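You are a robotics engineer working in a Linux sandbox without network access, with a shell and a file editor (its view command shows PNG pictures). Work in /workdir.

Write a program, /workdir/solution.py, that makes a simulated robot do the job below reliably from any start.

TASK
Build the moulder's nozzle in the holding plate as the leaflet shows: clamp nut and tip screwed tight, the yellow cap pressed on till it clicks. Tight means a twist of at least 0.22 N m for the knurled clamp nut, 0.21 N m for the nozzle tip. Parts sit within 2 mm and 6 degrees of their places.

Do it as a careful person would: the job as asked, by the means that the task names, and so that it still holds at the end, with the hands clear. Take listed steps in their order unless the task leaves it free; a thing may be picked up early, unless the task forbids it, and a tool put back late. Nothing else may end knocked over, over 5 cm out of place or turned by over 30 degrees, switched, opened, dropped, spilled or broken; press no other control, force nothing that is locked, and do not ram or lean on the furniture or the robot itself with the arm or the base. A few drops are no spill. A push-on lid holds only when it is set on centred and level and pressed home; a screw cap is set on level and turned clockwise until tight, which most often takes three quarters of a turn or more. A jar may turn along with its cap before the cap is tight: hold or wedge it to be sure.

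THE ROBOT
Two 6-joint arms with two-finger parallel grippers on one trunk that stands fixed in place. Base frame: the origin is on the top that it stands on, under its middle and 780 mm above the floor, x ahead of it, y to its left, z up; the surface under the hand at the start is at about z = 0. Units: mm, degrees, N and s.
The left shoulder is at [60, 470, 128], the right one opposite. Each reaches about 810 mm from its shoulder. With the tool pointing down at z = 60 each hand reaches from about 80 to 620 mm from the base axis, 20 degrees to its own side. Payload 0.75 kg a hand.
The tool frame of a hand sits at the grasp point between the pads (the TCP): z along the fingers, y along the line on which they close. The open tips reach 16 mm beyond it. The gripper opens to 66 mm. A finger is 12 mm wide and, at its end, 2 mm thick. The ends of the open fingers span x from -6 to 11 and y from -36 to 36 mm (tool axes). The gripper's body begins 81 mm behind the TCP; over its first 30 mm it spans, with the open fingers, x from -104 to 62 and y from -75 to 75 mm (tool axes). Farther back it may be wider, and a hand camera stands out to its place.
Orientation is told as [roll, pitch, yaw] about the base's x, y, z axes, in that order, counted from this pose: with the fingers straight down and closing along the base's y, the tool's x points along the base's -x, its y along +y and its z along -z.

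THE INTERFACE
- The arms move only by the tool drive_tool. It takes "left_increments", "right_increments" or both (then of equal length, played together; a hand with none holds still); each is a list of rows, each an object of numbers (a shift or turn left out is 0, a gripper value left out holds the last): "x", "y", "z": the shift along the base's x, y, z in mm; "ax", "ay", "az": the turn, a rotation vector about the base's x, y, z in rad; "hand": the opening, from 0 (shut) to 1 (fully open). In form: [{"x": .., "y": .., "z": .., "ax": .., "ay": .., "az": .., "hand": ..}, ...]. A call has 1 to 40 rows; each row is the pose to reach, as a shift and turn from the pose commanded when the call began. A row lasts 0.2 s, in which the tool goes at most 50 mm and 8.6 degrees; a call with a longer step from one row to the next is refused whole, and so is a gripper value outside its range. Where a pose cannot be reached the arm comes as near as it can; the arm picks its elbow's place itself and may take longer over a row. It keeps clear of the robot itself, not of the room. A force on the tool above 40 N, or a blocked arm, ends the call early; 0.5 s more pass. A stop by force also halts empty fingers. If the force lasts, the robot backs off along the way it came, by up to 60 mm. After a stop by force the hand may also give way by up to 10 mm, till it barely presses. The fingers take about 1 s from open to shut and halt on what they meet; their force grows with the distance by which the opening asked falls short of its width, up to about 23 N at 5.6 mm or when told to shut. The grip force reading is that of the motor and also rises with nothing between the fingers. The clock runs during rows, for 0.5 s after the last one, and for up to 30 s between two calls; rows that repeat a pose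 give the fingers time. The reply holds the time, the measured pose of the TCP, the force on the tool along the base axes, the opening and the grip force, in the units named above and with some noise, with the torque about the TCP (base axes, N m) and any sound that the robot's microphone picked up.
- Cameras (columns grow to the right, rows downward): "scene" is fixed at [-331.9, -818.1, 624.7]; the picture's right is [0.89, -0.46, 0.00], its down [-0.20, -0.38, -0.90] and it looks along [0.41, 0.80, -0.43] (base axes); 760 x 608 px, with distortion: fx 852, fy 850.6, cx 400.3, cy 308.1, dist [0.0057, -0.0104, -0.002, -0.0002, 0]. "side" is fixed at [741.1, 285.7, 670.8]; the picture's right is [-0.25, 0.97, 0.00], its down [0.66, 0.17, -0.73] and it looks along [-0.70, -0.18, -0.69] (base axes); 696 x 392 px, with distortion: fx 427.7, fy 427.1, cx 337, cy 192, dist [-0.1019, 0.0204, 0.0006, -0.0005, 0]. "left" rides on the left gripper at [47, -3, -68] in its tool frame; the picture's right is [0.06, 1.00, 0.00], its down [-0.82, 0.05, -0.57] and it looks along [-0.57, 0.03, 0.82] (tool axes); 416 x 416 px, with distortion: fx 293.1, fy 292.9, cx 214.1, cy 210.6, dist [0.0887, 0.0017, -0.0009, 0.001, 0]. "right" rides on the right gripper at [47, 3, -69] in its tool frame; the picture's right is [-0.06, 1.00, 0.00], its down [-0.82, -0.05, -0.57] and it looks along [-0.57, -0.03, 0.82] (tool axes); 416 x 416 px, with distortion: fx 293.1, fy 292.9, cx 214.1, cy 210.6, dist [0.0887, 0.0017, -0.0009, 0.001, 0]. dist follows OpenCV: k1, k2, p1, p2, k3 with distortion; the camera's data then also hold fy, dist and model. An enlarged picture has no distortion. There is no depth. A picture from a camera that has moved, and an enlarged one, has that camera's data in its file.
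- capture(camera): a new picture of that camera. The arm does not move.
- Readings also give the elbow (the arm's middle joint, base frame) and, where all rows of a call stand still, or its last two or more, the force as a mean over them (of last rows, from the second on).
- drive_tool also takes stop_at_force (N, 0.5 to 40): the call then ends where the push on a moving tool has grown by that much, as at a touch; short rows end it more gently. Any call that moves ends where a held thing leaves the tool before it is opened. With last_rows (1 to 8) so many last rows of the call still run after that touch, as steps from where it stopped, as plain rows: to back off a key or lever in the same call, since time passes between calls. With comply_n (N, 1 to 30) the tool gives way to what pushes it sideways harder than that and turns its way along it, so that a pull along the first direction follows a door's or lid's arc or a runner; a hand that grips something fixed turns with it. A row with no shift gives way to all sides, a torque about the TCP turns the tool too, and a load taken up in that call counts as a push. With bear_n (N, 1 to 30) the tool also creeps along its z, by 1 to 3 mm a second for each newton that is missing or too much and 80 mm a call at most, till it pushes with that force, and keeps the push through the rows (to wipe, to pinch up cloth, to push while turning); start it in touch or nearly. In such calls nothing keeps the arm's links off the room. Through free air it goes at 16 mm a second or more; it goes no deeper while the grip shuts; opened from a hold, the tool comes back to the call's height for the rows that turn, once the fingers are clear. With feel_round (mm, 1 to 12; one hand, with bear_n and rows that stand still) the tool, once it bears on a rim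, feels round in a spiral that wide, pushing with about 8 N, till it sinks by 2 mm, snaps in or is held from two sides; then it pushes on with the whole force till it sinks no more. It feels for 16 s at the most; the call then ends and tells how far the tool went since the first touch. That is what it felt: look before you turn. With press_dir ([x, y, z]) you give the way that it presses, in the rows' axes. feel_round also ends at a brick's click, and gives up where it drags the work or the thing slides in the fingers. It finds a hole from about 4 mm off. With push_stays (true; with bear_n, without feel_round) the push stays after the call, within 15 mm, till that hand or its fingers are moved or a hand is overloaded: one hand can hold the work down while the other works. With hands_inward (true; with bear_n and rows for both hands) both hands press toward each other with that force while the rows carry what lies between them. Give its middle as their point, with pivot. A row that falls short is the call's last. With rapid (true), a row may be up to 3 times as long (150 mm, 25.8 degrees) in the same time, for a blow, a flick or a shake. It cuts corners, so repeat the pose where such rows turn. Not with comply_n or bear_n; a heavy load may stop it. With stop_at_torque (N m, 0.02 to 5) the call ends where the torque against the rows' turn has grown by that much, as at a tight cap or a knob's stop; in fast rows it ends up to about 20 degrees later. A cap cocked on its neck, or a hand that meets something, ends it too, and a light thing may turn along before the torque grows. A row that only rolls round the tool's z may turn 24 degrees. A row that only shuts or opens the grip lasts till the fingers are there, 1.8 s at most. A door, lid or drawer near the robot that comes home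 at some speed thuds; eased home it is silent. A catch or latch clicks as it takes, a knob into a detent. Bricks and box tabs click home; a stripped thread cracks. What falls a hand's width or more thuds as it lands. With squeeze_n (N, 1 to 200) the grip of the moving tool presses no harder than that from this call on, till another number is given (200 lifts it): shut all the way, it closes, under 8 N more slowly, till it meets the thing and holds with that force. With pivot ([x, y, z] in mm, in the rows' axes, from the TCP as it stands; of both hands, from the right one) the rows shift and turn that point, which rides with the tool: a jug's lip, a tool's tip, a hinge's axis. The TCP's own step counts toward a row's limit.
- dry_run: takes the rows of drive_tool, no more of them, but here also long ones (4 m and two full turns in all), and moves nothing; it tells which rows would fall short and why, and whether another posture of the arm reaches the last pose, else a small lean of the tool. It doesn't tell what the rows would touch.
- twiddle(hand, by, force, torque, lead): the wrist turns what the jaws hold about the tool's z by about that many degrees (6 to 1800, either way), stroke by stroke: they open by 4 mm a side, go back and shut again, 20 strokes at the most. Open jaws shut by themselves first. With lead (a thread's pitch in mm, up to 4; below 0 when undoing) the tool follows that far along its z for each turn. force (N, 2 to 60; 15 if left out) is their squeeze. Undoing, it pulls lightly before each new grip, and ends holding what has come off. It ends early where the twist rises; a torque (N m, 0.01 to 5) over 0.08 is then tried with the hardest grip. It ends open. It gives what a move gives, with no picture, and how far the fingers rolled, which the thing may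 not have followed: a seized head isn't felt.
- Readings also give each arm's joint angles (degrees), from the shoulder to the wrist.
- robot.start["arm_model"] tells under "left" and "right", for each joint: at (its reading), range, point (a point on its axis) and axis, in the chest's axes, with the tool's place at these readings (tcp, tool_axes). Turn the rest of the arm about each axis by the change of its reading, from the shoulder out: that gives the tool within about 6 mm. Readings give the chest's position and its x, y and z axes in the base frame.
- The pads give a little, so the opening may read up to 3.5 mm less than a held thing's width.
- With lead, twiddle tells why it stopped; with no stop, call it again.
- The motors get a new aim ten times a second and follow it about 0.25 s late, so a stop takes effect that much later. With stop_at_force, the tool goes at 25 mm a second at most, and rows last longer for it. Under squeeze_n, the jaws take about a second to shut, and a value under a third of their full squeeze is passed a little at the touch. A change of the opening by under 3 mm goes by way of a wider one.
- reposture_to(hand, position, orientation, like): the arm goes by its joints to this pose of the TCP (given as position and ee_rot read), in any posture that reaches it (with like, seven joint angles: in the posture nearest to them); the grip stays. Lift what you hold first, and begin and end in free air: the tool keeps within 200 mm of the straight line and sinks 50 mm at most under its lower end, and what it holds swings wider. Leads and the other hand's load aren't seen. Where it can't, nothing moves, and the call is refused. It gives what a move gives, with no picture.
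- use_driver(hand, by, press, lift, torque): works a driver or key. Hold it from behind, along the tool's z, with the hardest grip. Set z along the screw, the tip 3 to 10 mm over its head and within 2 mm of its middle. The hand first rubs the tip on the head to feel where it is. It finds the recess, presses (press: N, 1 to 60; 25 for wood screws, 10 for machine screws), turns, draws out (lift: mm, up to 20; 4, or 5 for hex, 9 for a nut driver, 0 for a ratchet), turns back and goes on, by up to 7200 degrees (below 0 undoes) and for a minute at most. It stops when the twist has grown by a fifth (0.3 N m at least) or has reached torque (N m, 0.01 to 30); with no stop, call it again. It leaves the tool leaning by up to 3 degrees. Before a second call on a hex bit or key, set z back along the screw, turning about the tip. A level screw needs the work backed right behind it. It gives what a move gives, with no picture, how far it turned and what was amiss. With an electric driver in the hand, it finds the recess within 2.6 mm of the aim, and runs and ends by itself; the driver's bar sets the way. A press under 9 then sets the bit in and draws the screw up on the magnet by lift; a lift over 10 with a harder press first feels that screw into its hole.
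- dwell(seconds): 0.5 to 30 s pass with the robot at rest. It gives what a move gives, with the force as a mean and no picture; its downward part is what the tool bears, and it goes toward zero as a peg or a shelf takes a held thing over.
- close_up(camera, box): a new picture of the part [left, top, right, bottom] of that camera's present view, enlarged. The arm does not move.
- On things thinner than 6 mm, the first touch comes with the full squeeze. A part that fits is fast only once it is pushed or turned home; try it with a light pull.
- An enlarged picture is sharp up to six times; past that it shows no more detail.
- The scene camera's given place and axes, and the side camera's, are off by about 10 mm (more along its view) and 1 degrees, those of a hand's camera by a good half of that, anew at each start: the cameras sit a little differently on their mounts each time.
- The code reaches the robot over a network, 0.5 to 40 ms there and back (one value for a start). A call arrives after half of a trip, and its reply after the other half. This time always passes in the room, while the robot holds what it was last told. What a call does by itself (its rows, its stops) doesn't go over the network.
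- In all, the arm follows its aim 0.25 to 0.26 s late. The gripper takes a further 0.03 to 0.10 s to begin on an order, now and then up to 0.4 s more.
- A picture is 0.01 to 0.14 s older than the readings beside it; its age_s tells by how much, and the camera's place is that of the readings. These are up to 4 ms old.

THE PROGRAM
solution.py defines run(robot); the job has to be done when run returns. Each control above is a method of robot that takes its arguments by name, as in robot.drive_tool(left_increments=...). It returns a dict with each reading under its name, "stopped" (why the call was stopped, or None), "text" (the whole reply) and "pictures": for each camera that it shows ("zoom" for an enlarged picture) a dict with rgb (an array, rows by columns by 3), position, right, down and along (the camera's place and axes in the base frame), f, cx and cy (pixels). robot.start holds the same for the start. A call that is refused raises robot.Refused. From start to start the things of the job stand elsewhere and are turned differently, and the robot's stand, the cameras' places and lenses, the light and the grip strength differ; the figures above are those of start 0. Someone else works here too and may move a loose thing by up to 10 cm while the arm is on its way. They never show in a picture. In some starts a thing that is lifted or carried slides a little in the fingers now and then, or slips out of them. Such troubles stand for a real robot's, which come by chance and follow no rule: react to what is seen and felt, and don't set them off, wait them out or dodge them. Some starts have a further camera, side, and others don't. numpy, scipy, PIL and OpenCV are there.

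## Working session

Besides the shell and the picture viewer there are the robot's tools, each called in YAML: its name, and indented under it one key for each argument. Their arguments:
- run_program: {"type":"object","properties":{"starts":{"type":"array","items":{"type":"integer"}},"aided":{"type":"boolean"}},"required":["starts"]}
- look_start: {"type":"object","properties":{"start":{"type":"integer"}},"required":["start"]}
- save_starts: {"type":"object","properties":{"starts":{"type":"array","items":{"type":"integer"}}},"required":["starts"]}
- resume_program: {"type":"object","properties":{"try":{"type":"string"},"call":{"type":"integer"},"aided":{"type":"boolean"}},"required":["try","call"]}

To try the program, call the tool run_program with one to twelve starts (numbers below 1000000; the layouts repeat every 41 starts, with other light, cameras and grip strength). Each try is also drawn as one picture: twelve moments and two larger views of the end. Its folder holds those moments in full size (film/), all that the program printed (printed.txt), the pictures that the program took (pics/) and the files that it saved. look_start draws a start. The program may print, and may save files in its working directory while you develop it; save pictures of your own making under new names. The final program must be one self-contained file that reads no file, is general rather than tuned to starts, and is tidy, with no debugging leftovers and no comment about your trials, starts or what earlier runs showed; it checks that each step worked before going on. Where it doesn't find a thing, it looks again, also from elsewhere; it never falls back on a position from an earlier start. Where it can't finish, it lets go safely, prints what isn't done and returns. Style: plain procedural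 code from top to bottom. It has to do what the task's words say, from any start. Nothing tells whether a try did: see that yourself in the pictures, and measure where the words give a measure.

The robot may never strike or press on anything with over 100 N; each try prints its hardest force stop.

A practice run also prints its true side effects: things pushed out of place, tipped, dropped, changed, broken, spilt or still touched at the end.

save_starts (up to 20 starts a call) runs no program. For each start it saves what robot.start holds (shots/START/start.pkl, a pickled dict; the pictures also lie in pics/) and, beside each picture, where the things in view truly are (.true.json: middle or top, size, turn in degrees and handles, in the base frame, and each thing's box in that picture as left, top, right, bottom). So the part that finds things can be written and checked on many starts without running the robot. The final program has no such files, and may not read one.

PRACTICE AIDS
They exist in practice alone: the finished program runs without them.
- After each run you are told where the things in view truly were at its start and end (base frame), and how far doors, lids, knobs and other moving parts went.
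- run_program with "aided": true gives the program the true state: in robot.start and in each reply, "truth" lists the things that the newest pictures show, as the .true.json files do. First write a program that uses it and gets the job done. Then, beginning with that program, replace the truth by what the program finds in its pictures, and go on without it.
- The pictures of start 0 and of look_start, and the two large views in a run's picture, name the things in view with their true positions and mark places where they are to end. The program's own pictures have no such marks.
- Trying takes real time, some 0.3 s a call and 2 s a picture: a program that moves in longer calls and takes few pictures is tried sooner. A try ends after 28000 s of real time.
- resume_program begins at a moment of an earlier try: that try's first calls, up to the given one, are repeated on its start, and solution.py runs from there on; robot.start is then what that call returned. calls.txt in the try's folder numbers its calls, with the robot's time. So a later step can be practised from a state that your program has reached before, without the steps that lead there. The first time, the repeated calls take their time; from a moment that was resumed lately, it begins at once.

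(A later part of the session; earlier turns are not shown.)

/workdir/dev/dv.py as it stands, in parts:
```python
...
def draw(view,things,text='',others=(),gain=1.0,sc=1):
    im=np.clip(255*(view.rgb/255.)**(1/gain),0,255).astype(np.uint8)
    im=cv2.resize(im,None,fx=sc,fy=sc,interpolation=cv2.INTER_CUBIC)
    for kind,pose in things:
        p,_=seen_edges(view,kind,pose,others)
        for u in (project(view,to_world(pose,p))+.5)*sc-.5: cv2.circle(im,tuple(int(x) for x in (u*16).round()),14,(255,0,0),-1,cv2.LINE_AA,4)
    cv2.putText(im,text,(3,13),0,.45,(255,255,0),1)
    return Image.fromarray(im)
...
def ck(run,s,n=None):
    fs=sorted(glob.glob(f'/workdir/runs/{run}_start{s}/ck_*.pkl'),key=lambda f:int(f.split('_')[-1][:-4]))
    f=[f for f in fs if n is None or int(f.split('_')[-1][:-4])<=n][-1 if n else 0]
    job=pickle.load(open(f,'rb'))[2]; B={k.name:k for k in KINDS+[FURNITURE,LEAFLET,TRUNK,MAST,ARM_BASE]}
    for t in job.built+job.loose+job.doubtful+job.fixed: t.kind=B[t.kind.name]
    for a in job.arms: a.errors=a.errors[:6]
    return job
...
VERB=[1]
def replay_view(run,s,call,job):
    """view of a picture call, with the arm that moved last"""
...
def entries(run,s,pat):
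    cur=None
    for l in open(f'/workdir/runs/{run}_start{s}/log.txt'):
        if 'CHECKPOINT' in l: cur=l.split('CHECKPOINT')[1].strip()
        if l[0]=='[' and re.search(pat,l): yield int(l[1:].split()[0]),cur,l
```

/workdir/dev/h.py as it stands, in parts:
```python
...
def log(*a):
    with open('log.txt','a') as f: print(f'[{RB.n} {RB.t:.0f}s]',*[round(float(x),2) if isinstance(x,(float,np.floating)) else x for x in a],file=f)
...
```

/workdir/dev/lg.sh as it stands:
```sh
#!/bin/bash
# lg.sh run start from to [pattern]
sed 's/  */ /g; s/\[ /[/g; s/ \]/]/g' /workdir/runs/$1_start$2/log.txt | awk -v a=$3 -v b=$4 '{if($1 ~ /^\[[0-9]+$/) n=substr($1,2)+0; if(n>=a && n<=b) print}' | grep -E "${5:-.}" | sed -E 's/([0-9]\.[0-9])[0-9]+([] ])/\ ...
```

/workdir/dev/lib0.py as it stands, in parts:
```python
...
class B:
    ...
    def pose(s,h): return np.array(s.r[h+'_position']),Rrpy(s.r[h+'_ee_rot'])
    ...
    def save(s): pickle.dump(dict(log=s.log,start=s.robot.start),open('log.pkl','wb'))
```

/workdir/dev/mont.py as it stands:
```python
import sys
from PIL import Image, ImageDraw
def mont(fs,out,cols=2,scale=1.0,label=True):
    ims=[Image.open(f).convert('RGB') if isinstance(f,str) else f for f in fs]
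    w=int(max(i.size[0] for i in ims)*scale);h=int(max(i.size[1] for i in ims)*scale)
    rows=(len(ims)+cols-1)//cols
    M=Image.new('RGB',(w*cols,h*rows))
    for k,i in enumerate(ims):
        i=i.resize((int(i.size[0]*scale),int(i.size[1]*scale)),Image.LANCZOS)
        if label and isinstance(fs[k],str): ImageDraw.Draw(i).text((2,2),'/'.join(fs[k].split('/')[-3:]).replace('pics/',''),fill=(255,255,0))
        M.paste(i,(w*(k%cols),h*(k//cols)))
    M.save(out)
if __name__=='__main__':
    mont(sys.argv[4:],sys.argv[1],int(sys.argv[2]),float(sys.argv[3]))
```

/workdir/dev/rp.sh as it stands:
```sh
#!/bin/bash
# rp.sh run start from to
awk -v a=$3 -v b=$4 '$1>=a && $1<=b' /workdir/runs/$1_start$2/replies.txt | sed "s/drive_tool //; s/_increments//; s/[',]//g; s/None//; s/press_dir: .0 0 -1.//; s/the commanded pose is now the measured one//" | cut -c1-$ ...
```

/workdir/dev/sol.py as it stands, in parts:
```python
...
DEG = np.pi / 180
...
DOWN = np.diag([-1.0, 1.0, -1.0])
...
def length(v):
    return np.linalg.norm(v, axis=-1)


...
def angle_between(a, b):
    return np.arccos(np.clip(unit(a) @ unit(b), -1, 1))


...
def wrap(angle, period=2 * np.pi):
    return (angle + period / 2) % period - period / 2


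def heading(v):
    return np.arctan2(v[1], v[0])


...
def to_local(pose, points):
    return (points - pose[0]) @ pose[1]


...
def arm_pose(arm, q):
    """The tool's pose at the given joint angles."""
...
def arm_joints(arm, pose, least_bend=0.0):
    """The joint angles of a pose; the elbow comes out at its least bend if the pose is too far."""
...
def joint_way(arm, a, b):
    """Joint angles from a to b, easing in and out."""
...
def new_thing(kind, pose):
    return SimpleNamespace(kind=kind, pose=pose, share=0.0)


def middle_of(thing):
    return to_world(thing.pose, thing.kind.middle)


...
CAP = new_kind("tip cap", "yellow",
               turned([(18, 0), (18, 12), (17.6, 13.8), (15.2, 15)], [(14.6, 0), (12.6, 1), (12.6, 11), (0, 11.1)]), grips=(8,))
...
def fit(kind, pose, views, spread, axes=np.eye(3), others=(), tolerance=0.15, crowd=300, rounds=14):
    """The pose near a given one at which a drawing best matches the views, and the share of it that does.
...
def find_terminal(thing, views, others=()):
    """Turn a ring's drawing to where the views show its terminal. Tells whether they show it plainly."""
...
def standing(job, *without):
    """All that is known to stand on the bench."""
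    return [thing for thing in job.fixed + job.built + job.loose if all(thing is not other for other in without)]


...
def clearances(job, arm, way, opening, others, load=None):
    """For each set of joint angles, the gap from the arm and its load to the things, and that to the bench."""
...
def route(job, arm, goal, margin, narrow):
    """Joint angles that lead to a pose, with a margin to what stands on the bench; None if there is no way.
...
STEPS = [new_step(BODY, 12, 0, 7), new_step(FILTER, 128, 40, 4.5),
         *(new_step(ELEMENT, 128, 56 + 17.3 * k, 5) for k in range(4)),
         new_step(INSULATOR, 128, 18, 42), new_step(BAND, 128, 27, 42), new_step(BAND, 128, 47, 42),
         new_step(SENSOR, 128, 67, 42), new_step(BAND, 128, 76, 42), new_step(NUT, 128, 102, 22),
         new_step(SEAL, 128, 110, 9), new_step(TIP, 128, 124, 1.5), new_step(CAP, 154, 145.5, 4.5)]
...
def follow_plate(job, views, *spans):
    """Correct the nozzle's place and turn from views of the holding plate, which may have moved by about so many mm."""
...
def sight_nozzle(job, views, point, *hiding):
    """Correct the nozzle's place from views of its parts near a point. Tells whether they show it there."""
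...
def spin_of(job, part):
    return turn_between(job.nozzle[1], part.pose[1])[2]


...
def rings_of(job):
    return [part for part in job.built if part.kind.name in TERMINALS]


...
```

View /workdir/dev/a.png

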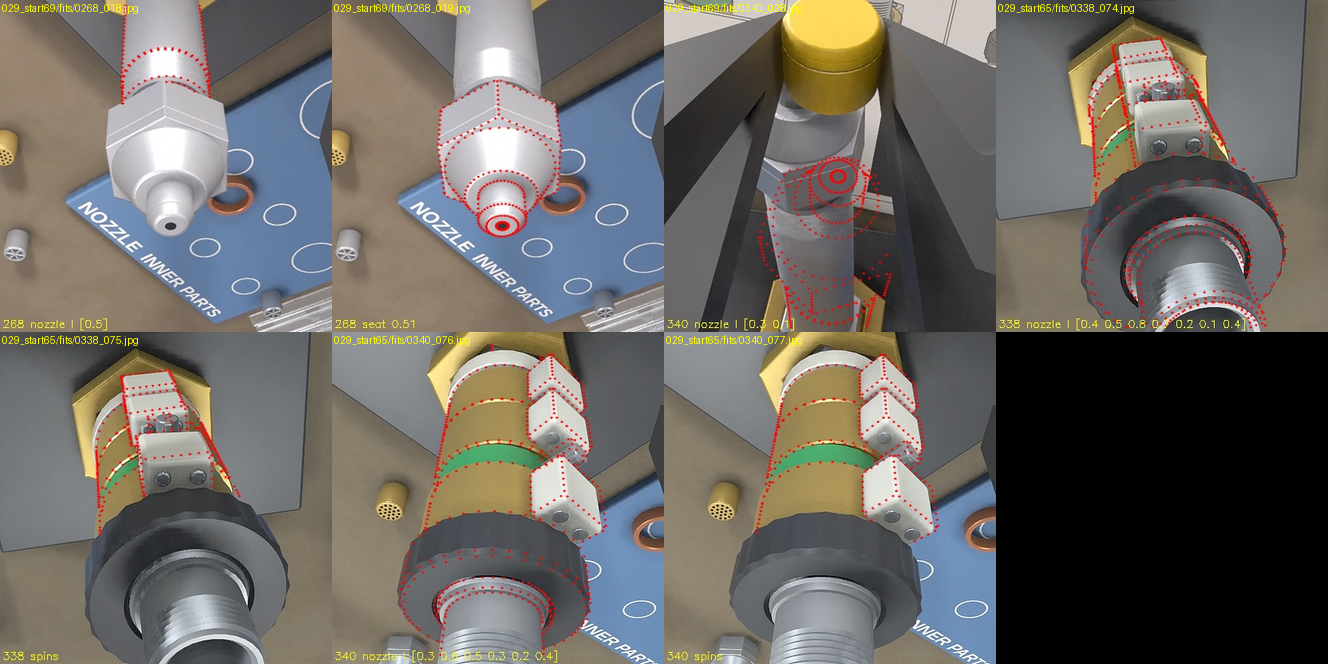

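```bash
cd /workdir; grep -n "truth" dev/h.py; dev/rp.sh 029 69 262 338 150 | awk '{print}' | cut -c1-120 | head -60; ls runs/029_start69/pics | grep true | head -2
```

```text
13:                    print(s.n,s.t,name,{a:(len(b) if a.endswith('ments') else b) for a,b in k.items()},*[(out.get(h+'_position'),out.get(h+'_ee_rot'),out.get(h+'_force'),out.get(h+'_torque'),out.get(h+'_grip_width')) for h in hs],out.get('stopped'),[l for l in out['text'].split('\n') if not l.startswith(('t:','left_','right_','chest','truth','left joints allow','right joints allow'))],file=g)
43:    import truth
45:    for t in truth.things(start_no()%41):
262 620.4 {left: 2} ([321.9 4.3 154.7] [-0.8 1.1 175.1] [0.0 -1.5 0.1] [0.07 -0.04 0.53] 32.1)  []
263 621.3 {left: 2} ([321.9 4.3 154.7] [-0.8 1.1 175.3] [-2.7 3.6 -0.1] [-0.22 -0.14 0.05] 32.1)  []
264 622.5 {left: 2 squeeze_n: 200} ([321.7 4.9 154.6] [-0.9 1.0 175.5] [-2.0 4.2 -3.0] [-0.17 -0.13 -0.04] 51.7)  []
265 624.0 {left: 5} ([321.8 5.6 176.5] [-1.4 0.8 176.1] [-7.1 14.4 -6.2] [-0.22 -0.05 -0.01] 51.7)  []
266 628.8 {left: 19} ([343.2 45.9 201.5] [2.3 -10.3 -129.2] [1.5 -1.2 4.0] [0.13 0.2 -0.09] 51.7)  []
267 630.0 {left: 2} ([343.1 46.1 201.0] [2.1 -10.2 -129.2] [-1.9 3.0 -5.0] [-0.19 -0.12 0.06] 65.7)  []
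269 631.6 dwell {seconds: 0.5}  []
270 634.3 {left: 2} ([343.2 46.0 201.8] [2.2 -10.2 -129.2] [0.4 -0.3 -1.1] [-0.07 -0.06 0.01] 35.8)  []
271 638.3 {left: 17} ([83.8 -66.8 54.8] [0.5 -7.5 -170.3] [0.8 -2.9 2.9] [0.21 0.12 -0.02] 35.8)  []
273 640.7 {left: 8} ([79.7 -67.9 18.8] [-0.1 -7.9 -169.8] [0.1 -0.6 3.6] [0.22 -0.06 -0.06] 35.8)  []
274 642.0 {left: 2 squeeze_n: 200} ([79.5 -68.0 18.8] [-0.1 -8.0 -169.8] [-0.1 -3.0 -0.9] [0.12 -0.08 -0.05] 16.9)  []
275 643.5 {left: 5} ([81.9 -67.6 47.7] [-0.1 -7.8 -169.8] [-1.2 -2.5 -4.5] [-0.22 0.07 0.02] 16.9)  []
277 648.8 {left: 22} ([232.6 -26.2 108.2] [1.5 64.4 -153.3] [-0.3 -1.6 2.2] [0.14 -0.11 0.19] 16.9)  []
278 650.1 {left: 2} ([232.5 -25.9 107.4] [1.2 64.3 -153.5] [-0.4 -4.4 -1.0] [0.01 -0.12 0.11] 49.9)  [heard: thud]
279 651.6 {left: 2} ([231.9 -25.9 106.5] [1.1 63.9 -153.6] [-0.5 -5.5 0.3] [0.06 0.11 0.18] 0.1)  []
280 657.4 {left: 25} ([299.7 502.2 248.1] [1.5 -0.2 -0.3] [5.3 0.0 3.3] [0.07 0.22 0.0] 0.1)  []
281 661.0 {right: 15} ([260.2 -62.9 160.2] [-0.1 -7.2 53.7] [-2.3 -6.1 -0.3] [-0.18 0.14 0.0] 45.7)  []
282 662.1 {right: 2} ([260.0 -62.6 160.3] [0.0 -7.2 53.6] [0.7 1.2 0.1] [-0.07 -0.05 0.01] 65.7)  []
284 665.1 {right: 11} ([90.1 -53.1 164.9] [-1.0 -14.4 36.1] [-0.2 1.5 3.3] [-0.22 0.05 -0.07] 65.7)  []
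286 668.3 {right: 12} ([127.4 -7.0 158.6] [-4.4 -0.4 -6.4] [-2.1 -11.4 -3.8] [0.19 -0.09 0.04] 65.7)  []
288 671.0 {right: 10} ([198.5 -110.1 184.0] [10.6 1.8 -1.9] [3.2 6.1 3.6] [-0.28 0.06 0.02] 65.7)  []
290 684.3 {right: 19} ([198.0 14.3 58.3] [1.1 9.8 -80.8] [-2.6 -7.9 0.7] [-0.22 0.11 0.03] 65.7)  []
292 690.8 {right: 23} ([217.1 -37.4 55.3] [32.2 18.1 11.7] [1.3 1.4 3.8] [-0.11 0.09 0.14] 65.7)  []
294 693.7 {right: 7} ([262.6 -31.5 169.6] [7.5 11.1 27.9] [-4.4 -7.4 -2.9] [0.09 0.03 -0.02] 65.7)  []
296 697.5 {right: 15} ([261.2 -466.8 250.0] [1.1 -1.3 -0.2] [5.2 0.1 2.6] [0.05 -0.13 -0.02] 65.7)  []
297 701.0 {left: 15} ([187.5 74.8 160.5] [-7.2 15.6 -28.6] [-3.4 8.0 -1.0] [0.25 0.03 -0.1] 0.1)  []
298 702.8 {left: 2} ([187.5 75.0 160.9] [-7.2 15.6 -28.6] [1.0 -2.3 0.0] [0.2 0.08 -0.02] 66.0)  []
300 707.6 {left: 20} ([121.7 -26.1 162.9] [-11.9 20.4 61.4] [0.6 -1.5 2.4] [0.19 0.13 0.03] 66.0)  []
302 710.0 {left: 8} ([199.5 -10.6 183.4] [-18.8 24.5 43.2] [0.8 -0.3 4.4] [0.22 0.0 -0.05] 66.0)  []
304 720.6 {left: 12} ([207.0 77.8 51.3] [-31.2 29.5 -1.5] [0.5 -0.5 3.6] [0.11 0.15 -0.18] 66.0)  []
306 729.9 {left: 40} ([213.8 41.5 73.6] [-19.9 21.6 139.5] [-0.6 4.8 1.1] [0.17 0.05 0.17] 66.0)  []
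307 731.4 {left: 5} ([213.3 39.1 50.6] [-22.2 21.0 135.0] [0.0 -1.4 4.0] [0.19 0.05 0.15] 66.0)  []
309 735.8 {left: 2} ([212.9 39.5 49.5] [-22.2 20.9 135.0] [0.9 0.3 -2.2] [-0.11 -0.07 -0.1] 35.8)  []
310 744.9 {left: 40} ([169.0 73.4 37.3] [-2.2 -54.4 -31.0] [-1.4 -1.8 2.8] [-0.02 -0.12 0.23] 35.8)  []
311 745.7 {left: 1} ([168.7 73.2 36.9] [-2.2 -54.4 -31.2] [0.2 -0.8 3.4] [0.0 -0.13 0.23] 35.8)  []
313 748.1 {left: 8} ([194.0 57.0 16.6] [0.9 -54.8 -34.2] [-1.3 7.8 5.4] [0.01 0.27 -0.09] 36.1)  []
314 749.8 {left: 6} ([196.7 59.8 16.9] [1.5 -54.8 -35.1] [-1.6 7.6 6.1] [-0.02 -0.08 0.13] 36.0)  []
315 751.5 {left: 6} ([194.3 58.5 16.7] [1.3 -54.9 -35.1] [-2.2 5.3 3.9] [-0.02 -0.14 0.16] 36.1)  []
316 752.9 {left: 2 squeeze_n: 200} ([194.8 58.1 16.7] [1.4 -54.9 -35.2] [-1.0 0.3 -0.6] [-0.02 -0.16 0.07] 16.9)  []
317 754.4 {left: 5} ([185.4 66.0 40.4] [1.4 -54.8 -34.7] [-0.4 -6.9 -5.1] [0.04 0.14 -0.2] 16.9)  []
319 762.0 {left: 30} ([157.1 66.1 35.8] [0.2 33.1 14.2] [0.4 -0.9 2.7] [0.17 0.09 -0.16] 16.9)  []
321 763.5 {left: 4} ([154.7 67.1 23.4] [0.2 30.2 13.8] [1.5 -1.7 1.4] [0.1 0.22 -0.07] 16.9)  []
322 765.0 {left: 5} ([156.3 66.8 16.2] [-0.2 30.0 13.9] [1.0 -1.5 3.0] [0.2 0.08 -0.15] 16.9)  []
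323 766.7 {left: 6 bear_n: 2 } ([156.7 66.8 14.2] [-0.2 30.2 14.0] [-0.7 2.2 5.9] [0.11 0.12 -0.12] 16.9)  []
324 767.9 {left: 2} ([157.3 66.7 13.0] [-0.2 30.1 14.4] [0.1 -2.4 1.6] [0.08 0.19 -0.09] 32.0)  []
325 769.6 {left: 6} ([174.1 75.4 39.6] [1.0 30.0 15.2] [0.4 0.5 -4.0] [-0.19 -0.1 0.12] 32.0)  []
326 773.3 {left: 14} ([102.5 54.6 59.5] [5.2 1.1 -6.7] [0.2 -0.6 3.0] [0.18 0.09 0.04] 32.0)  []
327 774.6 {left: 2} ([102.5 54.6 59.4] [5.2 1.1 -6.7] [0.3 -2.8 -0.2] [0.08 0.05 0.03] 65.9)  []
329 781.7 {left: 31} ([176.1 71.2 43.5] [-13.2 -25.4 -152.5] [0.3 -1.9 2.5] [0.16 0.21 -0.01] 65.9)  []
331 784.4 {left: 2} ([176.7 71.6 43.0] [-13.1 -25.3 -152.6] [0.9 -0.4 -1.0] [0.04 0.13 0.0] 36.1)  []
332 792.3 {left: 36} ([140.0 55.2 54.4] [-0.3 -19.0 13.1] [-0.8 -2.1 3.1] [0.19 0.05 0.1] 36.1)  []
334 794.5 {left: 7} ([151.2 58.3 20.5] [0.8 -17.0 14.7] [-0.2 -1.1 3.2] [0.18 -0.13 0.02] 36.1)  []
335 795.8 {left: 2 squeeze_n: 200} ([151.7 58.6 20.7] [0.9 -17.2 14.6] [-0.3 -0.7 0.4] [0.02 -0.01 0.01] 17.0)  []
336 797.4 {left: 5} ([147.1 56.5 49.3] [0.5 -17.4 14.5] [1.2 -1.0 -5.2] [-0.2 0.03 -0.11] 17.0)  []
338 805.0 {left: 34} ([308.6 -1.3 202.0] [0.7 72.8 -170.0] [-1.8 10.8 -0.2] [0.1 0.09 0.28] 17.0)  []
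```

```bash
cd /workdir/dev; cat > g2.py <<'E'
from dv import *
job=ck('029',69,300); ims=[]
for c in (283,285,287,289,295,299,301,303):
    v=replay_view('029',69,c,job); ims.append(draw(v,[(p.kind,p.pose) for p in job.built[1:]],str(c)))
    ims[-1].save(f'/tmp/m{c}.png')
E
python3 g2.py; python3 mont.py a.png 4 0.8 /tmp/m28?.png /tmp/m29?.png /tmp/m30?.png
```

```text
(no output)
```

View /workdir/dev/a.png

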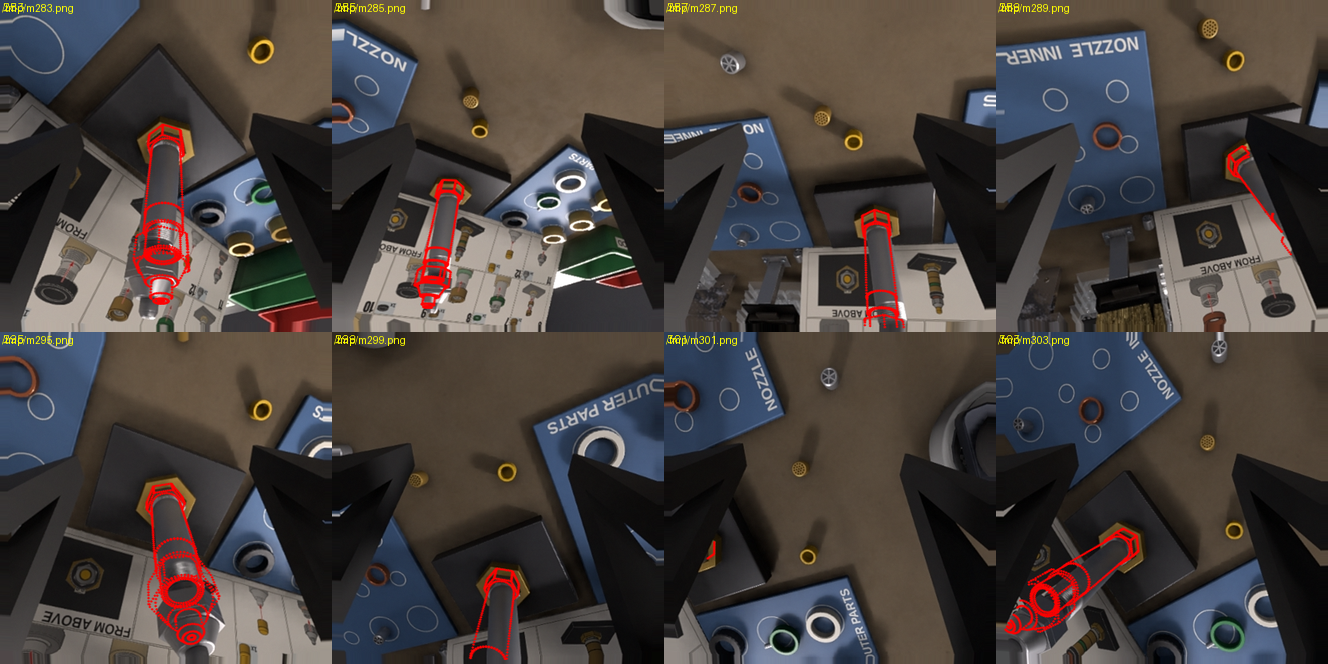

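View /workdir/runs/029_start69/film.png

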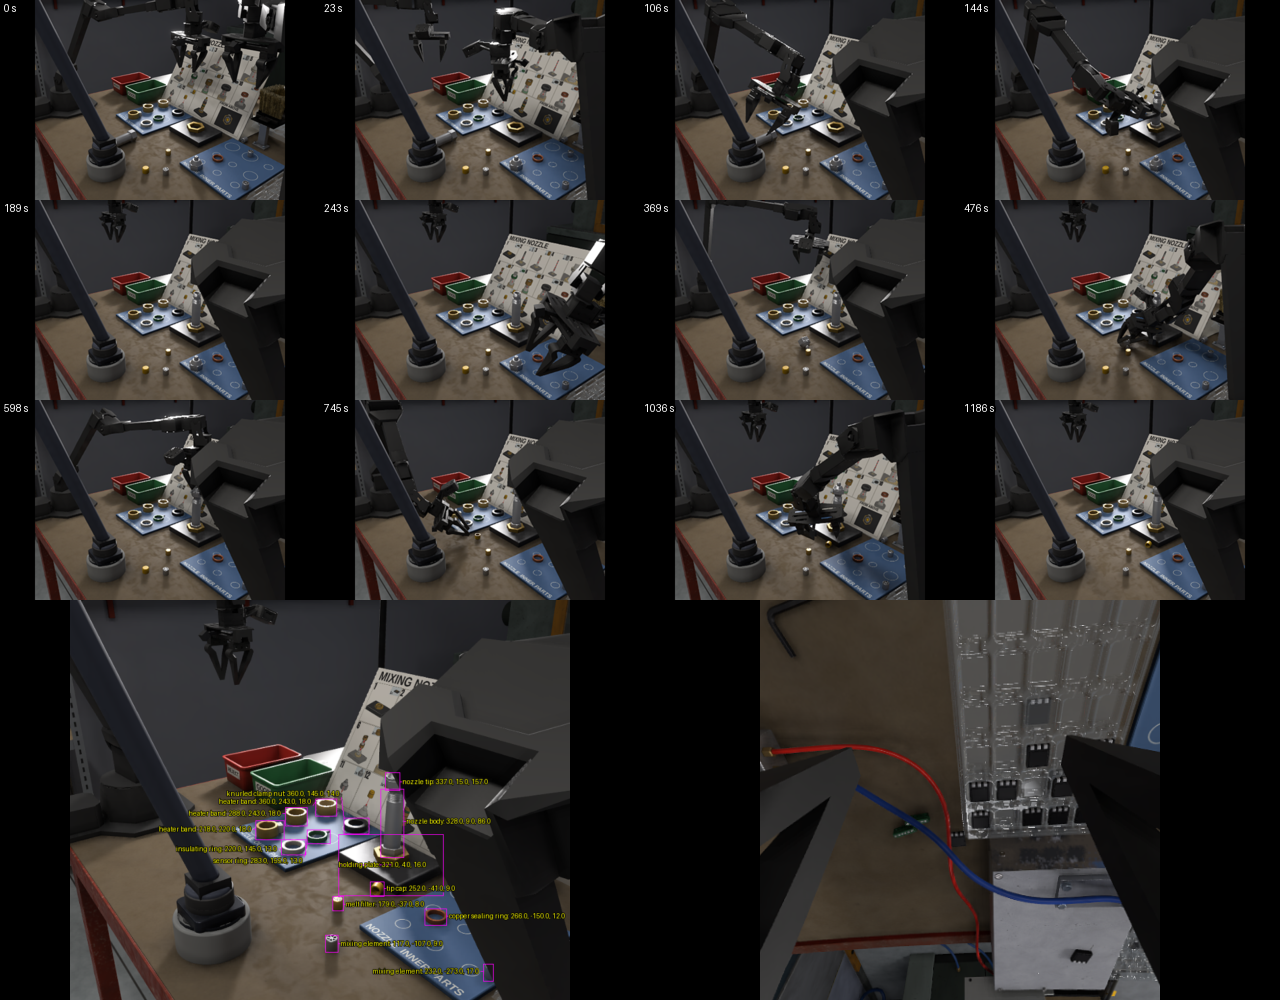

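```bash
cd /workdir; grep -n "passed its limit" runs/029_start93/replies.txt | cut -c1-150; dev/lg.sh 029 93 40 330 "WANT|grip [lrm]|SETB|INJ|set down|depth|seat|caught|pressed|opening|nozzle [lr] .0.[0-3]\]|plate" 125 | head -60
```

```text
115:180 416.9 drive_tool {'right_increments': 6} ([281.7, -87.4, 35.3], [-31.0, 35.6, -125.1], [-0.8, 0.2, 2.5], [-0.15, -0.25, -0.14], 50.4) stopped 
[81 194s] WANT nozzle body [149.24 -140.49 16.5] 90.6 0.42
[81 194s] grip right lean 54.0 -0.81 room 8.51 3.8 0.58
[87 214s] grip miss [-0.88 0.19 -0.1]
[93 226s] nozzle r [0.3] [-3.87 -2.57 3.0] 0.0
[99 236s] depth 1.85 0.0 
[103 238s] nozzle r [0.3] [0.56 4. -0.26] 0.0
[108 250s] plate 0.7 [4.3 1.25 -3.06] 0.07
[108 250s] plate 0.7 [0.65 0.5 -1.44] -0.35
[108 250s] SETBACK the nozzle isn't where it was
[112 260s] nozzle r [0.3] [-4.49 -1.02 3.9] -0.52
[118 270s] depth 1.05 0.0 
[122 273s] nozzle r [0.3] [0.6 -0.36 0.51] -0.01
[129 284s] depth 12.36 0.0 
[134 298s] seat 0.49 [0.8 1.11 1.3] 0.93
[147 312s] WANT nozzle tip [230.34 -167.07 8.] 0.0 0.37
[147 312s] grip right lean 9.0 -0.16 room 8.18 0.7 0.0
[152 324s] grip miss [-0.39 1.16 -0.1]
[156 329s] INJECT drop [279.39 -65.84 144.2]
[158 332s] SETBACK it slipped out of the fingers
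[173 394s] WANT nozzle tip [277.18 -72.81 13.1] 58.3 0.56
[173 394s] grip right lean 18.0 -0.31 room 7.58 2.0 0.0
[180 417s] grip miss [3.84 -2.45 -2.6]
[180 417s] opening 50.4
[182 420s] SETBACK the fingers didn't get hold of it
[187 440s] WANT nozzle tip [278.76 -63.04 15.5] 89.9 0.55
[187 440s] grip right lean 72.0 0.95 room -0.8 16.85 0.5
[192 456s] grip miss [-1.3 -0.06 0.29]
[195 458s] set down [202. 62.06 18.48] 90.0
[208 482s] WANT nozzle tip [198.42 53.66 15.9] 89.1 0.56
[208 482s] grip left lean 72.0 0.95 room 5.3 4.81 0.5
[213 498s] grip miss [-1.3 0.13 -0.25]
[223 514s] depth 6.05 0.0 thud
[229 526s] seat 0.55 [-0.14 -0.6 -1.1] 18.72
[285 647s] seat 0.52 [-0.01 -0.9 -0.9] 15.51
[286 649s] WANT tip cap [377.16 -261.48 8.] 0.0 0.56
[286 649s] grip right lean 9.0 -0.16 room 9.0 0.6 0.37
[292 662s] grip miss [0.86 -0.1 0.08]
[296 672s] INJECT drop [377.97 -257.79 122.8]
[298 675s] SETBACK it slipped out of the fingers
[309 700s] WANT tip cap [361.81 -297.44 12.7] 78.6 0.54
[309 700s] grip right lean 63.0 0.89 room 3.46 5.0 0.5
[314 719s] grip miss [0.92 0.18 -1.0]
[328 744s] depth 9.72 0.0 thud
[329 746s] pressed 10 thudsnap 10.79
```

```bash
cd /workdir/dev; R=../runs/029_start93/fits; python3 mont.py a.png 4 0.8 $R/0093_*.jpg $R/0103_*.jpg $R/0122_*.jpg $R/017[4-9]_*.jpg; cd ..; dev/lg.sh 029 93 40 82 . 100 | head; dev/rp.sh 029 93 176 182 150; sed -n '/^def fit/,$p' src/25_fitting.py;  sed -n '/^def seen_edges/,/^def edge_shares/p' src/25_fitting.py
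```

```text
[40 87s] CHECKPOINT nozzle body
[42 89s] nozzle r [0.7] [0.45 -0.21 -3.] -3.0
[42 89s] NO VIEW [362.84 -319.12 10.] 0
[64 135s] NO VIEW [222.85 -320.46 10.] 0
[81 194s] inspect nozzle body 0.42 [88.12 -121.5 15.8] 90.6
[81 194s] WANT nozzle body [149.24 -140.49 16.5] 90.6 0.42
[81 194s] grip right lean 54.0 -0.81 room 8.51 3.8 0.58
176 410.9 {right: 20} ([287.4 -117.2 55.1] [-30.2 34.2 -125.0] [1.3 0.4 2.5] [-0.03 0.14 0.22] 49.8)  []
178 413.5 {right: 8} ([285.3 -86.6 37.2] [-30.5 35.3 -125.2] [-4.8 -9.6 12.1] [-0.13 -0.2 -0.01] 48.8)  []
179 415.2 {right: 6} ([284.5 -87.8 37.5] [-31.5 35.2 -125.6] [-5.1 -12.0 18.9] [-0.21 -0.17 0.03] 48.4)  []
180 416.9 {right: 6} ([281.7 -87.4 35.3] [-31.0 35.6 -125.1] [-0.8 0.2 2.5] [-0.15 -0.25 -0.14] 50.4) stopped in row 6 (right hand): the force on the 
181 418.3 {right: 2} ([281.0 -87.8 35.7] [-31.1 35.5 -125.2] [-0.3 1.4 0.5] [0.02 0.05 -0.01] 49.9)  [stops so far: 1 the hardest at 40 N]
182 419.6 {right: 4} ([285.9 -115.4 53.4] [-30.6 33.5 -125.3] [5.3 5.6 -4.3] [-0.01 -0.11 -0.19] 49.9)  [stops so far: 1 the hardest at 40 N]
def fit(kind, pose, views, spread, axes=np.eye(3), others=(), tolerance=0.15, crowd=300, rounds=14):
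    """The pose near a given one at which a drawing best matches the views, and the share of it that does.

    spread tells how far it may shift along and turn about the given axes, in mm and degrees."""
    spread = np.array(spread) * [1, 1, 1, DEG, DEG, DEG]
    mean, scatter = np.zeros(6), np.eye(6)
    for k, leeway in enumerate(np.geomspace(max(0.3 * spread[:3].max(), tolerance), tolerance / 2, rounds)):
        trials = np.r_[[mean], CHANCE.multivariate_normal(mean, scatter, crowd * (3 if k == 0 else 1))]
        turns = Rotation.from_rotvec((trials * spread)[:, 3:] @ axes.T).as_matrix() @ pose[1]
        places = to_world(pose, kind.middle) + (trials * spread)[:, :3] @ axes.T - turns @ kind.middle
        shares = edge_shares(kind, places, turns, views, others, max(leeway, tolerance))
        order = np.argsort(0.002 * (trials ** 2).sum(1) - shares)[:crowd // 10]
        steps = trials[order] - mean
        mean, scatter = trials[order].mean(0), 0.8 * steps.T @ steps / len(steps) + 0.1 * scatter
    return (places[order[0]], turns[order[0]]), shares[order[0]]


def find_terminal(thing, views, others=()):
    """Turn a ring's drawing to where the views show its terminal. Tells whether they show it plainly."""
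    terminal, others = TERMINALS[thing.kind.name], [new_thing(HOOPS[thing.kind.name], thing.pose), *others]
    spins = wrap((np.arange(0, 360, 15)[:, None] + np.r_[0:15, -15:0] / 2).ravel() * DEG)
    turns = thing.pose[1] @ Rotation.from_rotvec(np.outer(spins, Z)).as_matrix()
    shares = np.concatenate([edge_shares(terminal.kind, *chain((thing.pose[0], sector), terminal.pose), views, others, 0.45)
                             for sector in np.split(turns, 24)]) - 0.12 * np.minimum(abs(spins), 0.5)
    best = shares.argmax()
    plain = shares[best] > shares[abs(wrap(spins - spins[best])) > 7 * DEG].max() + 0.08
    if plain:
        thing.pose = thing.pose[0], turns[best]
    return plain


def seen_edges(view, kind, pose, others):
    """The points of a thing's edges that a view shows, in the thing's frame, and their directions in the picture."""
    edges = outline(kind, to_local(pose, view.pose[0]))
    edges = edges[in_sight(view, to_world(pose, edges[:, :3]), [new_thing(kind, pose), *others])]
    run = project(view, to_world(pose, edges[:, :3] + 0.1 * edges[:, 3:])) - project(view, to_world(pose, edges[:, :3]))
    return edges[:, :3], np.round(heading(run.T) / np.pi * DIRECTIONS).astype(int) % DIRECTIONS


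def edge_shares(kind, places, turns, views, others, tolerance):
```

View /workdir/dev/a.png

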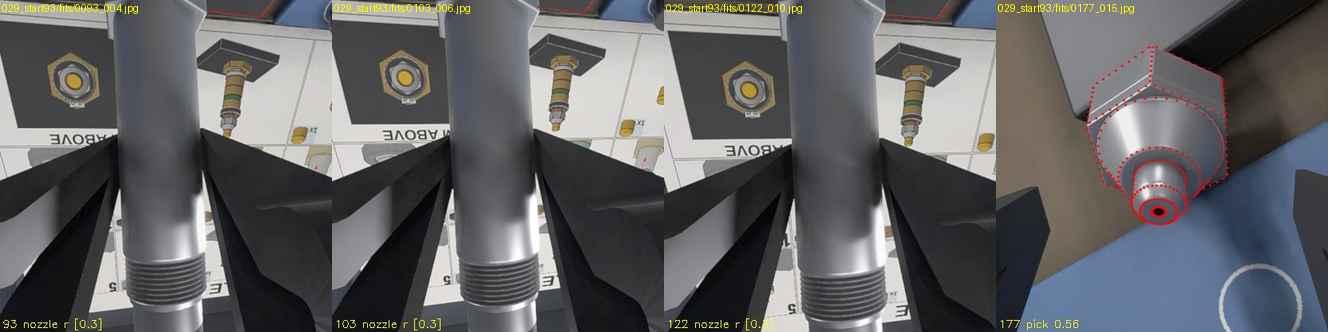

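```bash
cd /workdir/dev; sed -n '/^def in_sight/,/^def /p' ../src/2*.py; sed -n '/^def close_view/,/^def /p' ../src/2*.py; cat > g3.py <<'E'
from dv import *
import copy
VERB[0]=0
T={42:(-3,-4,-3,-3),44:(-2,1,0,-2),65:(-1,-1,-5,-6),51:(0,-2,-2,-4),68:(1,0,1,-1),61:(0,1,2,1)}
E={}
for s,t in T.items():
    cs=[c for c,cur,l in entries('029',s,'spins')]; cs=[c for c in cs if c>cs[-1]-8]
    for c in cs:
        job=ck('029',s,9999); v=replay_view('029',s,c,job)
        y0=heading(ck('029',s,80).built[0].pose[1][:,0])
        point=np.mean([middle_of(p) for p in rings_of(job)],0)
        follow_plate(job,[v],2); dy=wrap(heading(job.built[0].pose[1][:,0])-y0)/DEG
        sight_nozzle(job,[v],point); ok=np.array([find_terminal(p,[v],standing(job,p)) for p in rings_of(job)])
        a=np.array([spin_of(job,p) for p in rings_of(job)])/DEG
        R={'now':a}
        for nm,sp,tol in (('fit',(.8,.8,.5,0,0,2.5),.15),('fitT',(.8,.8,.5,.7,.7,2.5),.15),('fit25',(.8,.8,.5,.7,.7,2.5),.25)):
            R[nm]=np.array([spin_of(job,new_thing(p.kind,fit(p.kind,p.pose,[v],sp,others=standing(job,p),tolerance=tol)[0])) for p in rings_of(job)])/DEG
        print(s,c,'steep',round(angle_between(v.pose[0]-point,Z)/DEG),'az',round(heading(to_local(job.nozzle,v.pose[0]))/DEG-90),'dy',round(dy,1),ok*1,*[(R[k]-t).round(1) for k in R])
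        for k in R: E.setdefault(k,[]).extend((R[k]-t)[ok]); E.setdefault(k+'0',[]).extend((R[k]+dy-t)[ok])
for k,e in E.items(): print(k,np.mean(e).round(2),np.std(e).round(2),np.abs(e).max().round(1))
E
python3 g3.py
```

```text
def in_sight(view, points, things):
    """Which points lie in the picture and are hidden neither by the fingers nor by the things."""
    pixels = project(view, points)
    seen = in_frame(view, pixels) & (sample(view.free, pixels) > 0)
    lines = unit(view.pose[0] - points)
    for thing in things:
        near = seen & (length(np.cross(middle_of(thing) - points, lines)) < thing.kind.size)
        if near.any():
            steps = np.r_[np.arange(0.8, 25, 1.5), np.arange(26, 150, 6)] if thing.kind.colour else np.arange(12, 200, 16)
            rays = to_local(thing.pose, points[near])[:, None] + (lines[near] @ thing.pose[1])[:, None] * steps[:, None]
            seen[near] = depth_in(thing.kind.pieces, rays).max(1) < 0.08
    return seen


def seen_edges(view, kind, pose, others):
def close_view(job, arm, point, radius):
    """An enlarged picture of what lies within radius of a point."""
    lens = arm.lens
    size = min(lens["rgb"].shape[:2])
    local = to_local(chain(tool_pose(arm), arm.mount), point)
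    depth = max(local[2], 10.0)
    half = np.clip(lens["f"] * radius * length(local) / depth ** 2, size / 12, size / 2)
    middle = np.clip(local[:2] / depth * lens["f"] + [lens["cx"], lens["cy"]], half, size - half)
    box = np.r_[middle - half, middle + half].round().astype(int).tolist()
    return new_view(arm, job.robot.close_up(camera=arm.side, box=box)["pictures"]["zoom"])


def project(view, points):
42 403 steep 45 az 1 dy -0.6 [1 1 1 1] [-1.1  1.9 -0.   1.4] [1.6 1.1 1.5 1.1] [1.2 0.9 1.3 1.2] [1.3 0.9 0.7 1. ]
44 524 steep 45 az 0 dy 0.8 [1 1 1 1] [-0.3 -0.6 -0.3 -0. ] [-0.1 -0.5  0.2  0.5] [-0.  -0.5 -0.   0.4] [-0.1 -0.5 -0.1  0.4]
65 338 steep 32 az 8 dy 0.4 [1 1 0 1] [0.5 1.4 3.  4.2] [ 0.5 -0.1 -2.6  1. ] [ 0.5  1.  -3.2  1.1] [ 0.4  0.9 -2.1  1.1]
65 340 steep 44 az 41 dy 0.3 [1 1 1 1] [-2.  -1.6  1.   2.2] [-2.1 -1.7 -1.1 -1.4] [-1.7 -2.  -1.9 -1.5] [-1.7 -2.1 -2.  -1.6]
51 296 steep 52 az 8 dy 0.1 [1 1 1 1] [-1.6  0.9  0.2  1.9] [1.  1.3 1.2 1.6] [0.9 1.3 1.  1.9] [0.9 1.3 0.9 1.9]
68 299 steep 41 az 5 dy -0.2 [1 1 1 1] [-1.1  0.3 -1.7  0.8] [0.7 0.2 0.3 0.7] [0.8 0.2 0.4 0.9] [0.6 0.2 0.3 0.8]
61 352 steep 38 az -5 dy 0.9 [1 1 1 1] [-0.  -0.9  0.3 -0.8] [-0.  -0.9  0.4 -0.8] [ 0.1 -0.9  2.  -0.7] [ 0.2 -0.8  0.1 -0.7]
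now 0.18 1.39 4.2
now0 0.41 1.44 4.7
fit 0.24 1.01 2.1
fit0 0.47 0.88 1.8
fitT 0.29 1.11 2.0
fitT0 0.52 1.06 2.9
fit25 0.17 1.03 2.1
fit250 0.39 0.96 2.1
```

```bash
cd /workdir/dev; cat > g4.py <<'E'
from dv import *
VERB[0]=0
job=ck('029',69,300); a=job.arms[0]
def q_at(n):
    for l in open('/workdir/runs/029_start69/replies.txt'):
        if int(l.split()[0])==n:
            w=ast.literal_eval(re.search(r'\(\[.*?\)',l)[0]); return arm_joints(a,(np.array(w[0]),Rotation.from_euler('xyz',w[1],degrees=True).as_matrix()@DOWN)),w[4]
job.loose=[t for t in job.loose if t.kind is not CAP]
for n0,n1 in ((270,271),(275,277),(279,280)):
    a.q,a.opening=q_at(n0); q1=q_at(n1)[0]; goal=arm_pose(a,q1+a.errors); print(n1,a.q/DEG,q1/DEG)
    print(' direct',clearances(job,a,joint_way(a,a.q,q1),a.opening,job.built[1:])[0].round())
    for k in range(3):
        for care in ((32,0),(20,0)):
            w=route(job,a,goal,*care)
            if w: print('  ',care,len(w)+1,clearances(job,a,w,a.opening,job.built[1:])[0].round()); break
E
python3 g4.py
```

```text
271 [-52.59  28.44  54.89  -9.4   92.09  75.69] [-84.7   40.47  61.98  -7.65  76.58  87.28]
 direct [22. -6.  6. 22. 23. 37. 37. 37. 37. 37.]
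   (32, 0) 15 [25. 36. 37. 37. 37. 37. 37. 37. 37. 37. 37. 37. 37. 37.]
   (32, 0) 16 [28. 37. 37. 37. 37. 37. 37. 37. 37. 37. 37. 37. 37. 37. 37.]
   (32, 0) 16 [27. 33. 37. 37. 37. 37. 37. 37. 37. 37. 37. 37. 37. 37. 37.]
277 [-84.79  41.43  61.65  -8.    76.47  86.86] [-89.06  54.37  47.13  58.9  105.94  67.77]
 direct [37. 37. 37. 37. 37. 37. 37. 37. 37. 37. 37. 37.]
   (32, 0) 22 [37. 37. 37. 37. 37. 37. 37. 37. 37. 37. 37. 37. 37. 37. 37. 35. 33. 33. 37. 37. 37.]
   (32, 0) 25 [37. 37. 37. 37. 37. 37. 37. 37. 37. 37. 37. 37. 37. 37. 37. 37. 37. 37. 37. 37. 37. 37. 37. 37.]
   (32, 0) 24 [37. 37. 37. 37. 37. 37. 37. 37. 37. 37. 37. 37. 37. 37. 37. 37. 36. 36. 36. 36. 37. 37. 37.]
280 [-89.04  54.3   47.28  58.35 105.81  67.68] [  6.44 -22.32 108.56   1.47  93.39   6.83]
 direct [37. 12.  2. -5.  6. 12. -6. 12. 29. 37. 37. 37. 37. 37. 37. 37. 37. 37. 37. 37. 37. 37. 37. 37.]
   (32, 0) 31 [37. 37. 37. 37. 37. 37. 37. 37. 37. 37. 37. 37. 37. 37. 37. 37. 37. 37. 37. 37. 37. 37. 37. 37. 37. 37. 37. 37. 37. 37.]
   (32, 0) 35 [37. 37. 37. 37. 37. 37. 35. 37. 37. 37. 37. 37. 37. 37. 37. 37. 37. 37. 37. 37. 37. 37. 37. 37. 37. 37. 37. 37. 37. 37. 37. 37. 37. 37.]
   (32, 0) 32 [37. 37. 37. 37. 37. 37. 37. 37. 37. 37. 37. 37. 37. 37. 37. 37. 37. 37. 37. 37. 37. 37. 37. 37. 37. 37. 37. 37. 37. 37. 37.]
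```

```bash
cd /workdir; dev/lg.sh 029 69 366 420 "WANT" | head -3; cd dev; python3 - <<'E'
from dv import *
import os
S={s.kind.name:s for s in STEPS}; D={}
for d in glob.glob('/workdir/runs/02[589]_start*'):
    r,s=os.path.basename(d).split('_start')
    if os.path.exists(d+'/log.txt'):
        for c,cur,l in entries(r,s,r'\] depth'): D.setdefault(cur,[]).append(float(l.split()[3])-(S[cur].mouth-S[cur].seat))
for k,v in D.items(): print(k,len(v),np.sort(v)[-4:])
N={}
for d in glob.glob('/workdir/runs/02[89]_start*'):
    r,s=os.path.basename(d).split('_start')
    for c,cur,l in entries(r,s,r'\] nozzle [lr] '):
        a,b=[np.array(x.split(),float) for x in re.findall(r'\[([^\]]*)\]',l)[1:3]]
        if length(b[:2])>3: print(r,s,c,cur,a.max(),b)
E
```

```text
[408 989s] WANT tip cap [244.71 -45.42 8.3] 91.4 0.57
[412 998s] WANT tip cap [244.6 -45.57 8.81] 90.6 0.56
[417 1018s] WANT tip cap [244.32 -45.23 9.1] 90.4 0.54
nozzle body 44 [-0.45  0.36  0.51  2.21]
insulating ring 29 [-16.69 -16.47 -16.15 -16.05]
heater band 87 [46.79 47.16 47.32 49.33]
sensor ring 29 [0.24 0.26 1.27 1.47]
knurled clamp nut 30 [-0.04  0.09  0.34  0.45]
melt filter 25 [-78.01 -77.79 -77.34 -75.73]
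mixing element 96 [-7.28 -7.26 -6.23 -1.13]
copper sealing ring 23 [1.52 1.53 1.58 1.6 ]
nozzle tip 31 [1.26 1.51 1.56 2.05]
tip cap 27 [ 1.76  1.85  1.99 15.24]
028 71 73 nozzle body 0.7 [-2.86 -1.19 -2.57]
028 71 75 nozzle body 0.7 [3.56 1.94 2.06]
028 71 268 insulating ring 0.4 [ 5.01  0.78 -0.93]
028 71 277 insulating ring 0.6 [-6.22  0.13  0.61]
028 71 291 heater band 0.4 [5.22 0.7  0.11]
028 71 302 heater band 0.6 [-4.74 -1.28  0.55]
028 71 318 heater band 0.5 [ 4.73 -0.41  0.14]
028 71 369 sensor ring 0.4 [ 4.7   0.13 -1.77]
028 71 380 sensor ring 0.5 [-3.43 -0.38  1.92]
028 71 389 sensor ring 0.5 [ 4.98  0.6  -3.07]
028 71 408 sensor ring 0.7 [ 0.77 -2.97  4.31]
028 71 444 heater band 0.3 [ 4.31 -3.51 -1.47]
028 71 452 heater band 0.5 [-3.56  3.5   1.91]
028 71 484 heater band 0.6 [ 4.7   0.48 -2.97]
028 71 531 heater band 0.6 [-2.82  1.18  0.06]
028 71 538 heater band 0.6 [ 5.24  0.46 -2.45]
028 71 591 heater band 0.6 [ 5.06  1.75 -3.41]
028 71 679 knurled clamp nut 0.7 [-5.58 -1.23  1.69]
028 71 688 knurled clamp nut 0.6 [ 5.36 -0.42 -2.55]
028 71 704 knurled clamp nut 0.5 [ 4.69  0.78 -3.03]
028 71 801 knurled clamp nut 0.6 [ 4.71  0.78 -1.5 ]
028 71 822 knurled clamp nut 0.6 [-5.96 -0.27  1.21]
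028 71 878 nozzle tip 0.6 [ 6.67  1.68 -0.98]
028 71 917 nozzle tip 0.5 [-5.43 -2.02  2.71]
028 50 42 nozzle body 0.7 [ 5.14  0.03 -1.47]
028 50 53 nozzle body 0.1 [3.92 4.96 2.37]
028 50 463 copper sealing ring 0.6 [3.34 0.14 2.69]
028 79 63 nozzle body 0.7 [-0.18 -4.35  0.31]
028 79 468 copper sealing ring 0.6 [ 2.2  -3.24  0.3 ]
028 79 481 nozzle tip 0.6 [-3.32  2.49 -0.07]
028 79 497 nozzle tip 0.5 [ 3.4  -0.97  1.24]
028 79 568 tip cap 0.6 [-2.13  2.28 -0.08]
028 79 582 tip cap 0.5 [ 1.82 -2.81 -0.33]
029 48 63 nozzle body 0.8 [-1.1  -3.   -0.83]
029 48 114 nozzle tip 0.5 [1.22 3.04 2.86]
028 37 65 nozzle body 0.7 [-0.94 -2.85 -0.15]
028 52 61 nozzle body 0.0 [-2.39  4.15  2.41]
028 52 382 heater band 0.7 [ 3.92 -0.85  0.49]
028 73 188 mixing element 0.3 [ 2.54  2.56 -1.08]
028 73 224 insulating ring 0.5 [-5.11 -3.39  3.51]
029 69 340 tip cap 0.3 [-9.02 -3.63 -0.45]
029 69 355 tip cap 0.2 [-4.57  0.46  0.8 ]
029 69 358 tip cap 0.2 [-6.04  7.98  2.13]
029 69 360 tip cap 0.3 [-3.36 10.35 -0.19]
029 61 122 heater band 0.5 [-2.16  2.2   2.  ]
029 68 62 nozzle body 0.7 [-3.53 -1.04 -1.81]
028 64 329 heater band 0.6 [-0.4  -3.27 -1.73]
029 93 93 nozzle body 0.3 [-3.87 -2.57  3.01]
029 93 103 nozzle body 0.3 [ 0.56  4.   -0.26]
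029 93 112 nozzle body 0.3 [-4.49 -1.02  3.97]
028 39 63 nozzle body 0.8 [ 0.   -5.85  0.91]
028 39 104 mixing element 0.5 [-0.75  4.09  0.6 ]
028 39 208 insulating ring 0.4 [ 2.21 -4.02  1.72]
028 39 337 knurled clamp nut 0.6 [-0.91  4.69 -1.76]
028 39 388 knurled clamp nut 0.6 [ 1.39 -3.14  2.14]
028 39 402 copper sealing ring 0.6 [-0.1   4.03 -0.77]
028 39 414 copper sealing ring 0.5 [ 1.43 -3.5   1.9 ]
028 39 430 nozzle tip 0.6 [-1.21  3.29 -1.84]
028 39 438 nozzle tip 0.6 [ 0.66 -3.14  1.06]
028 39 445 nozzle tip 0.7 [-1.02  3.35 -1.71]
028 39 494 nozzle tip 0.6 [ 1.38 -3.88  1.86]
029 51 222 knurled clamp nut 0.6 [ 3.19 -0.31  1.47]
029 44 62 nozzle body 0.7 [-2.82  1.37 -2.05]
029 44 79 insulating ring 0.4 [ 3.13 -2.34  3.73]
```

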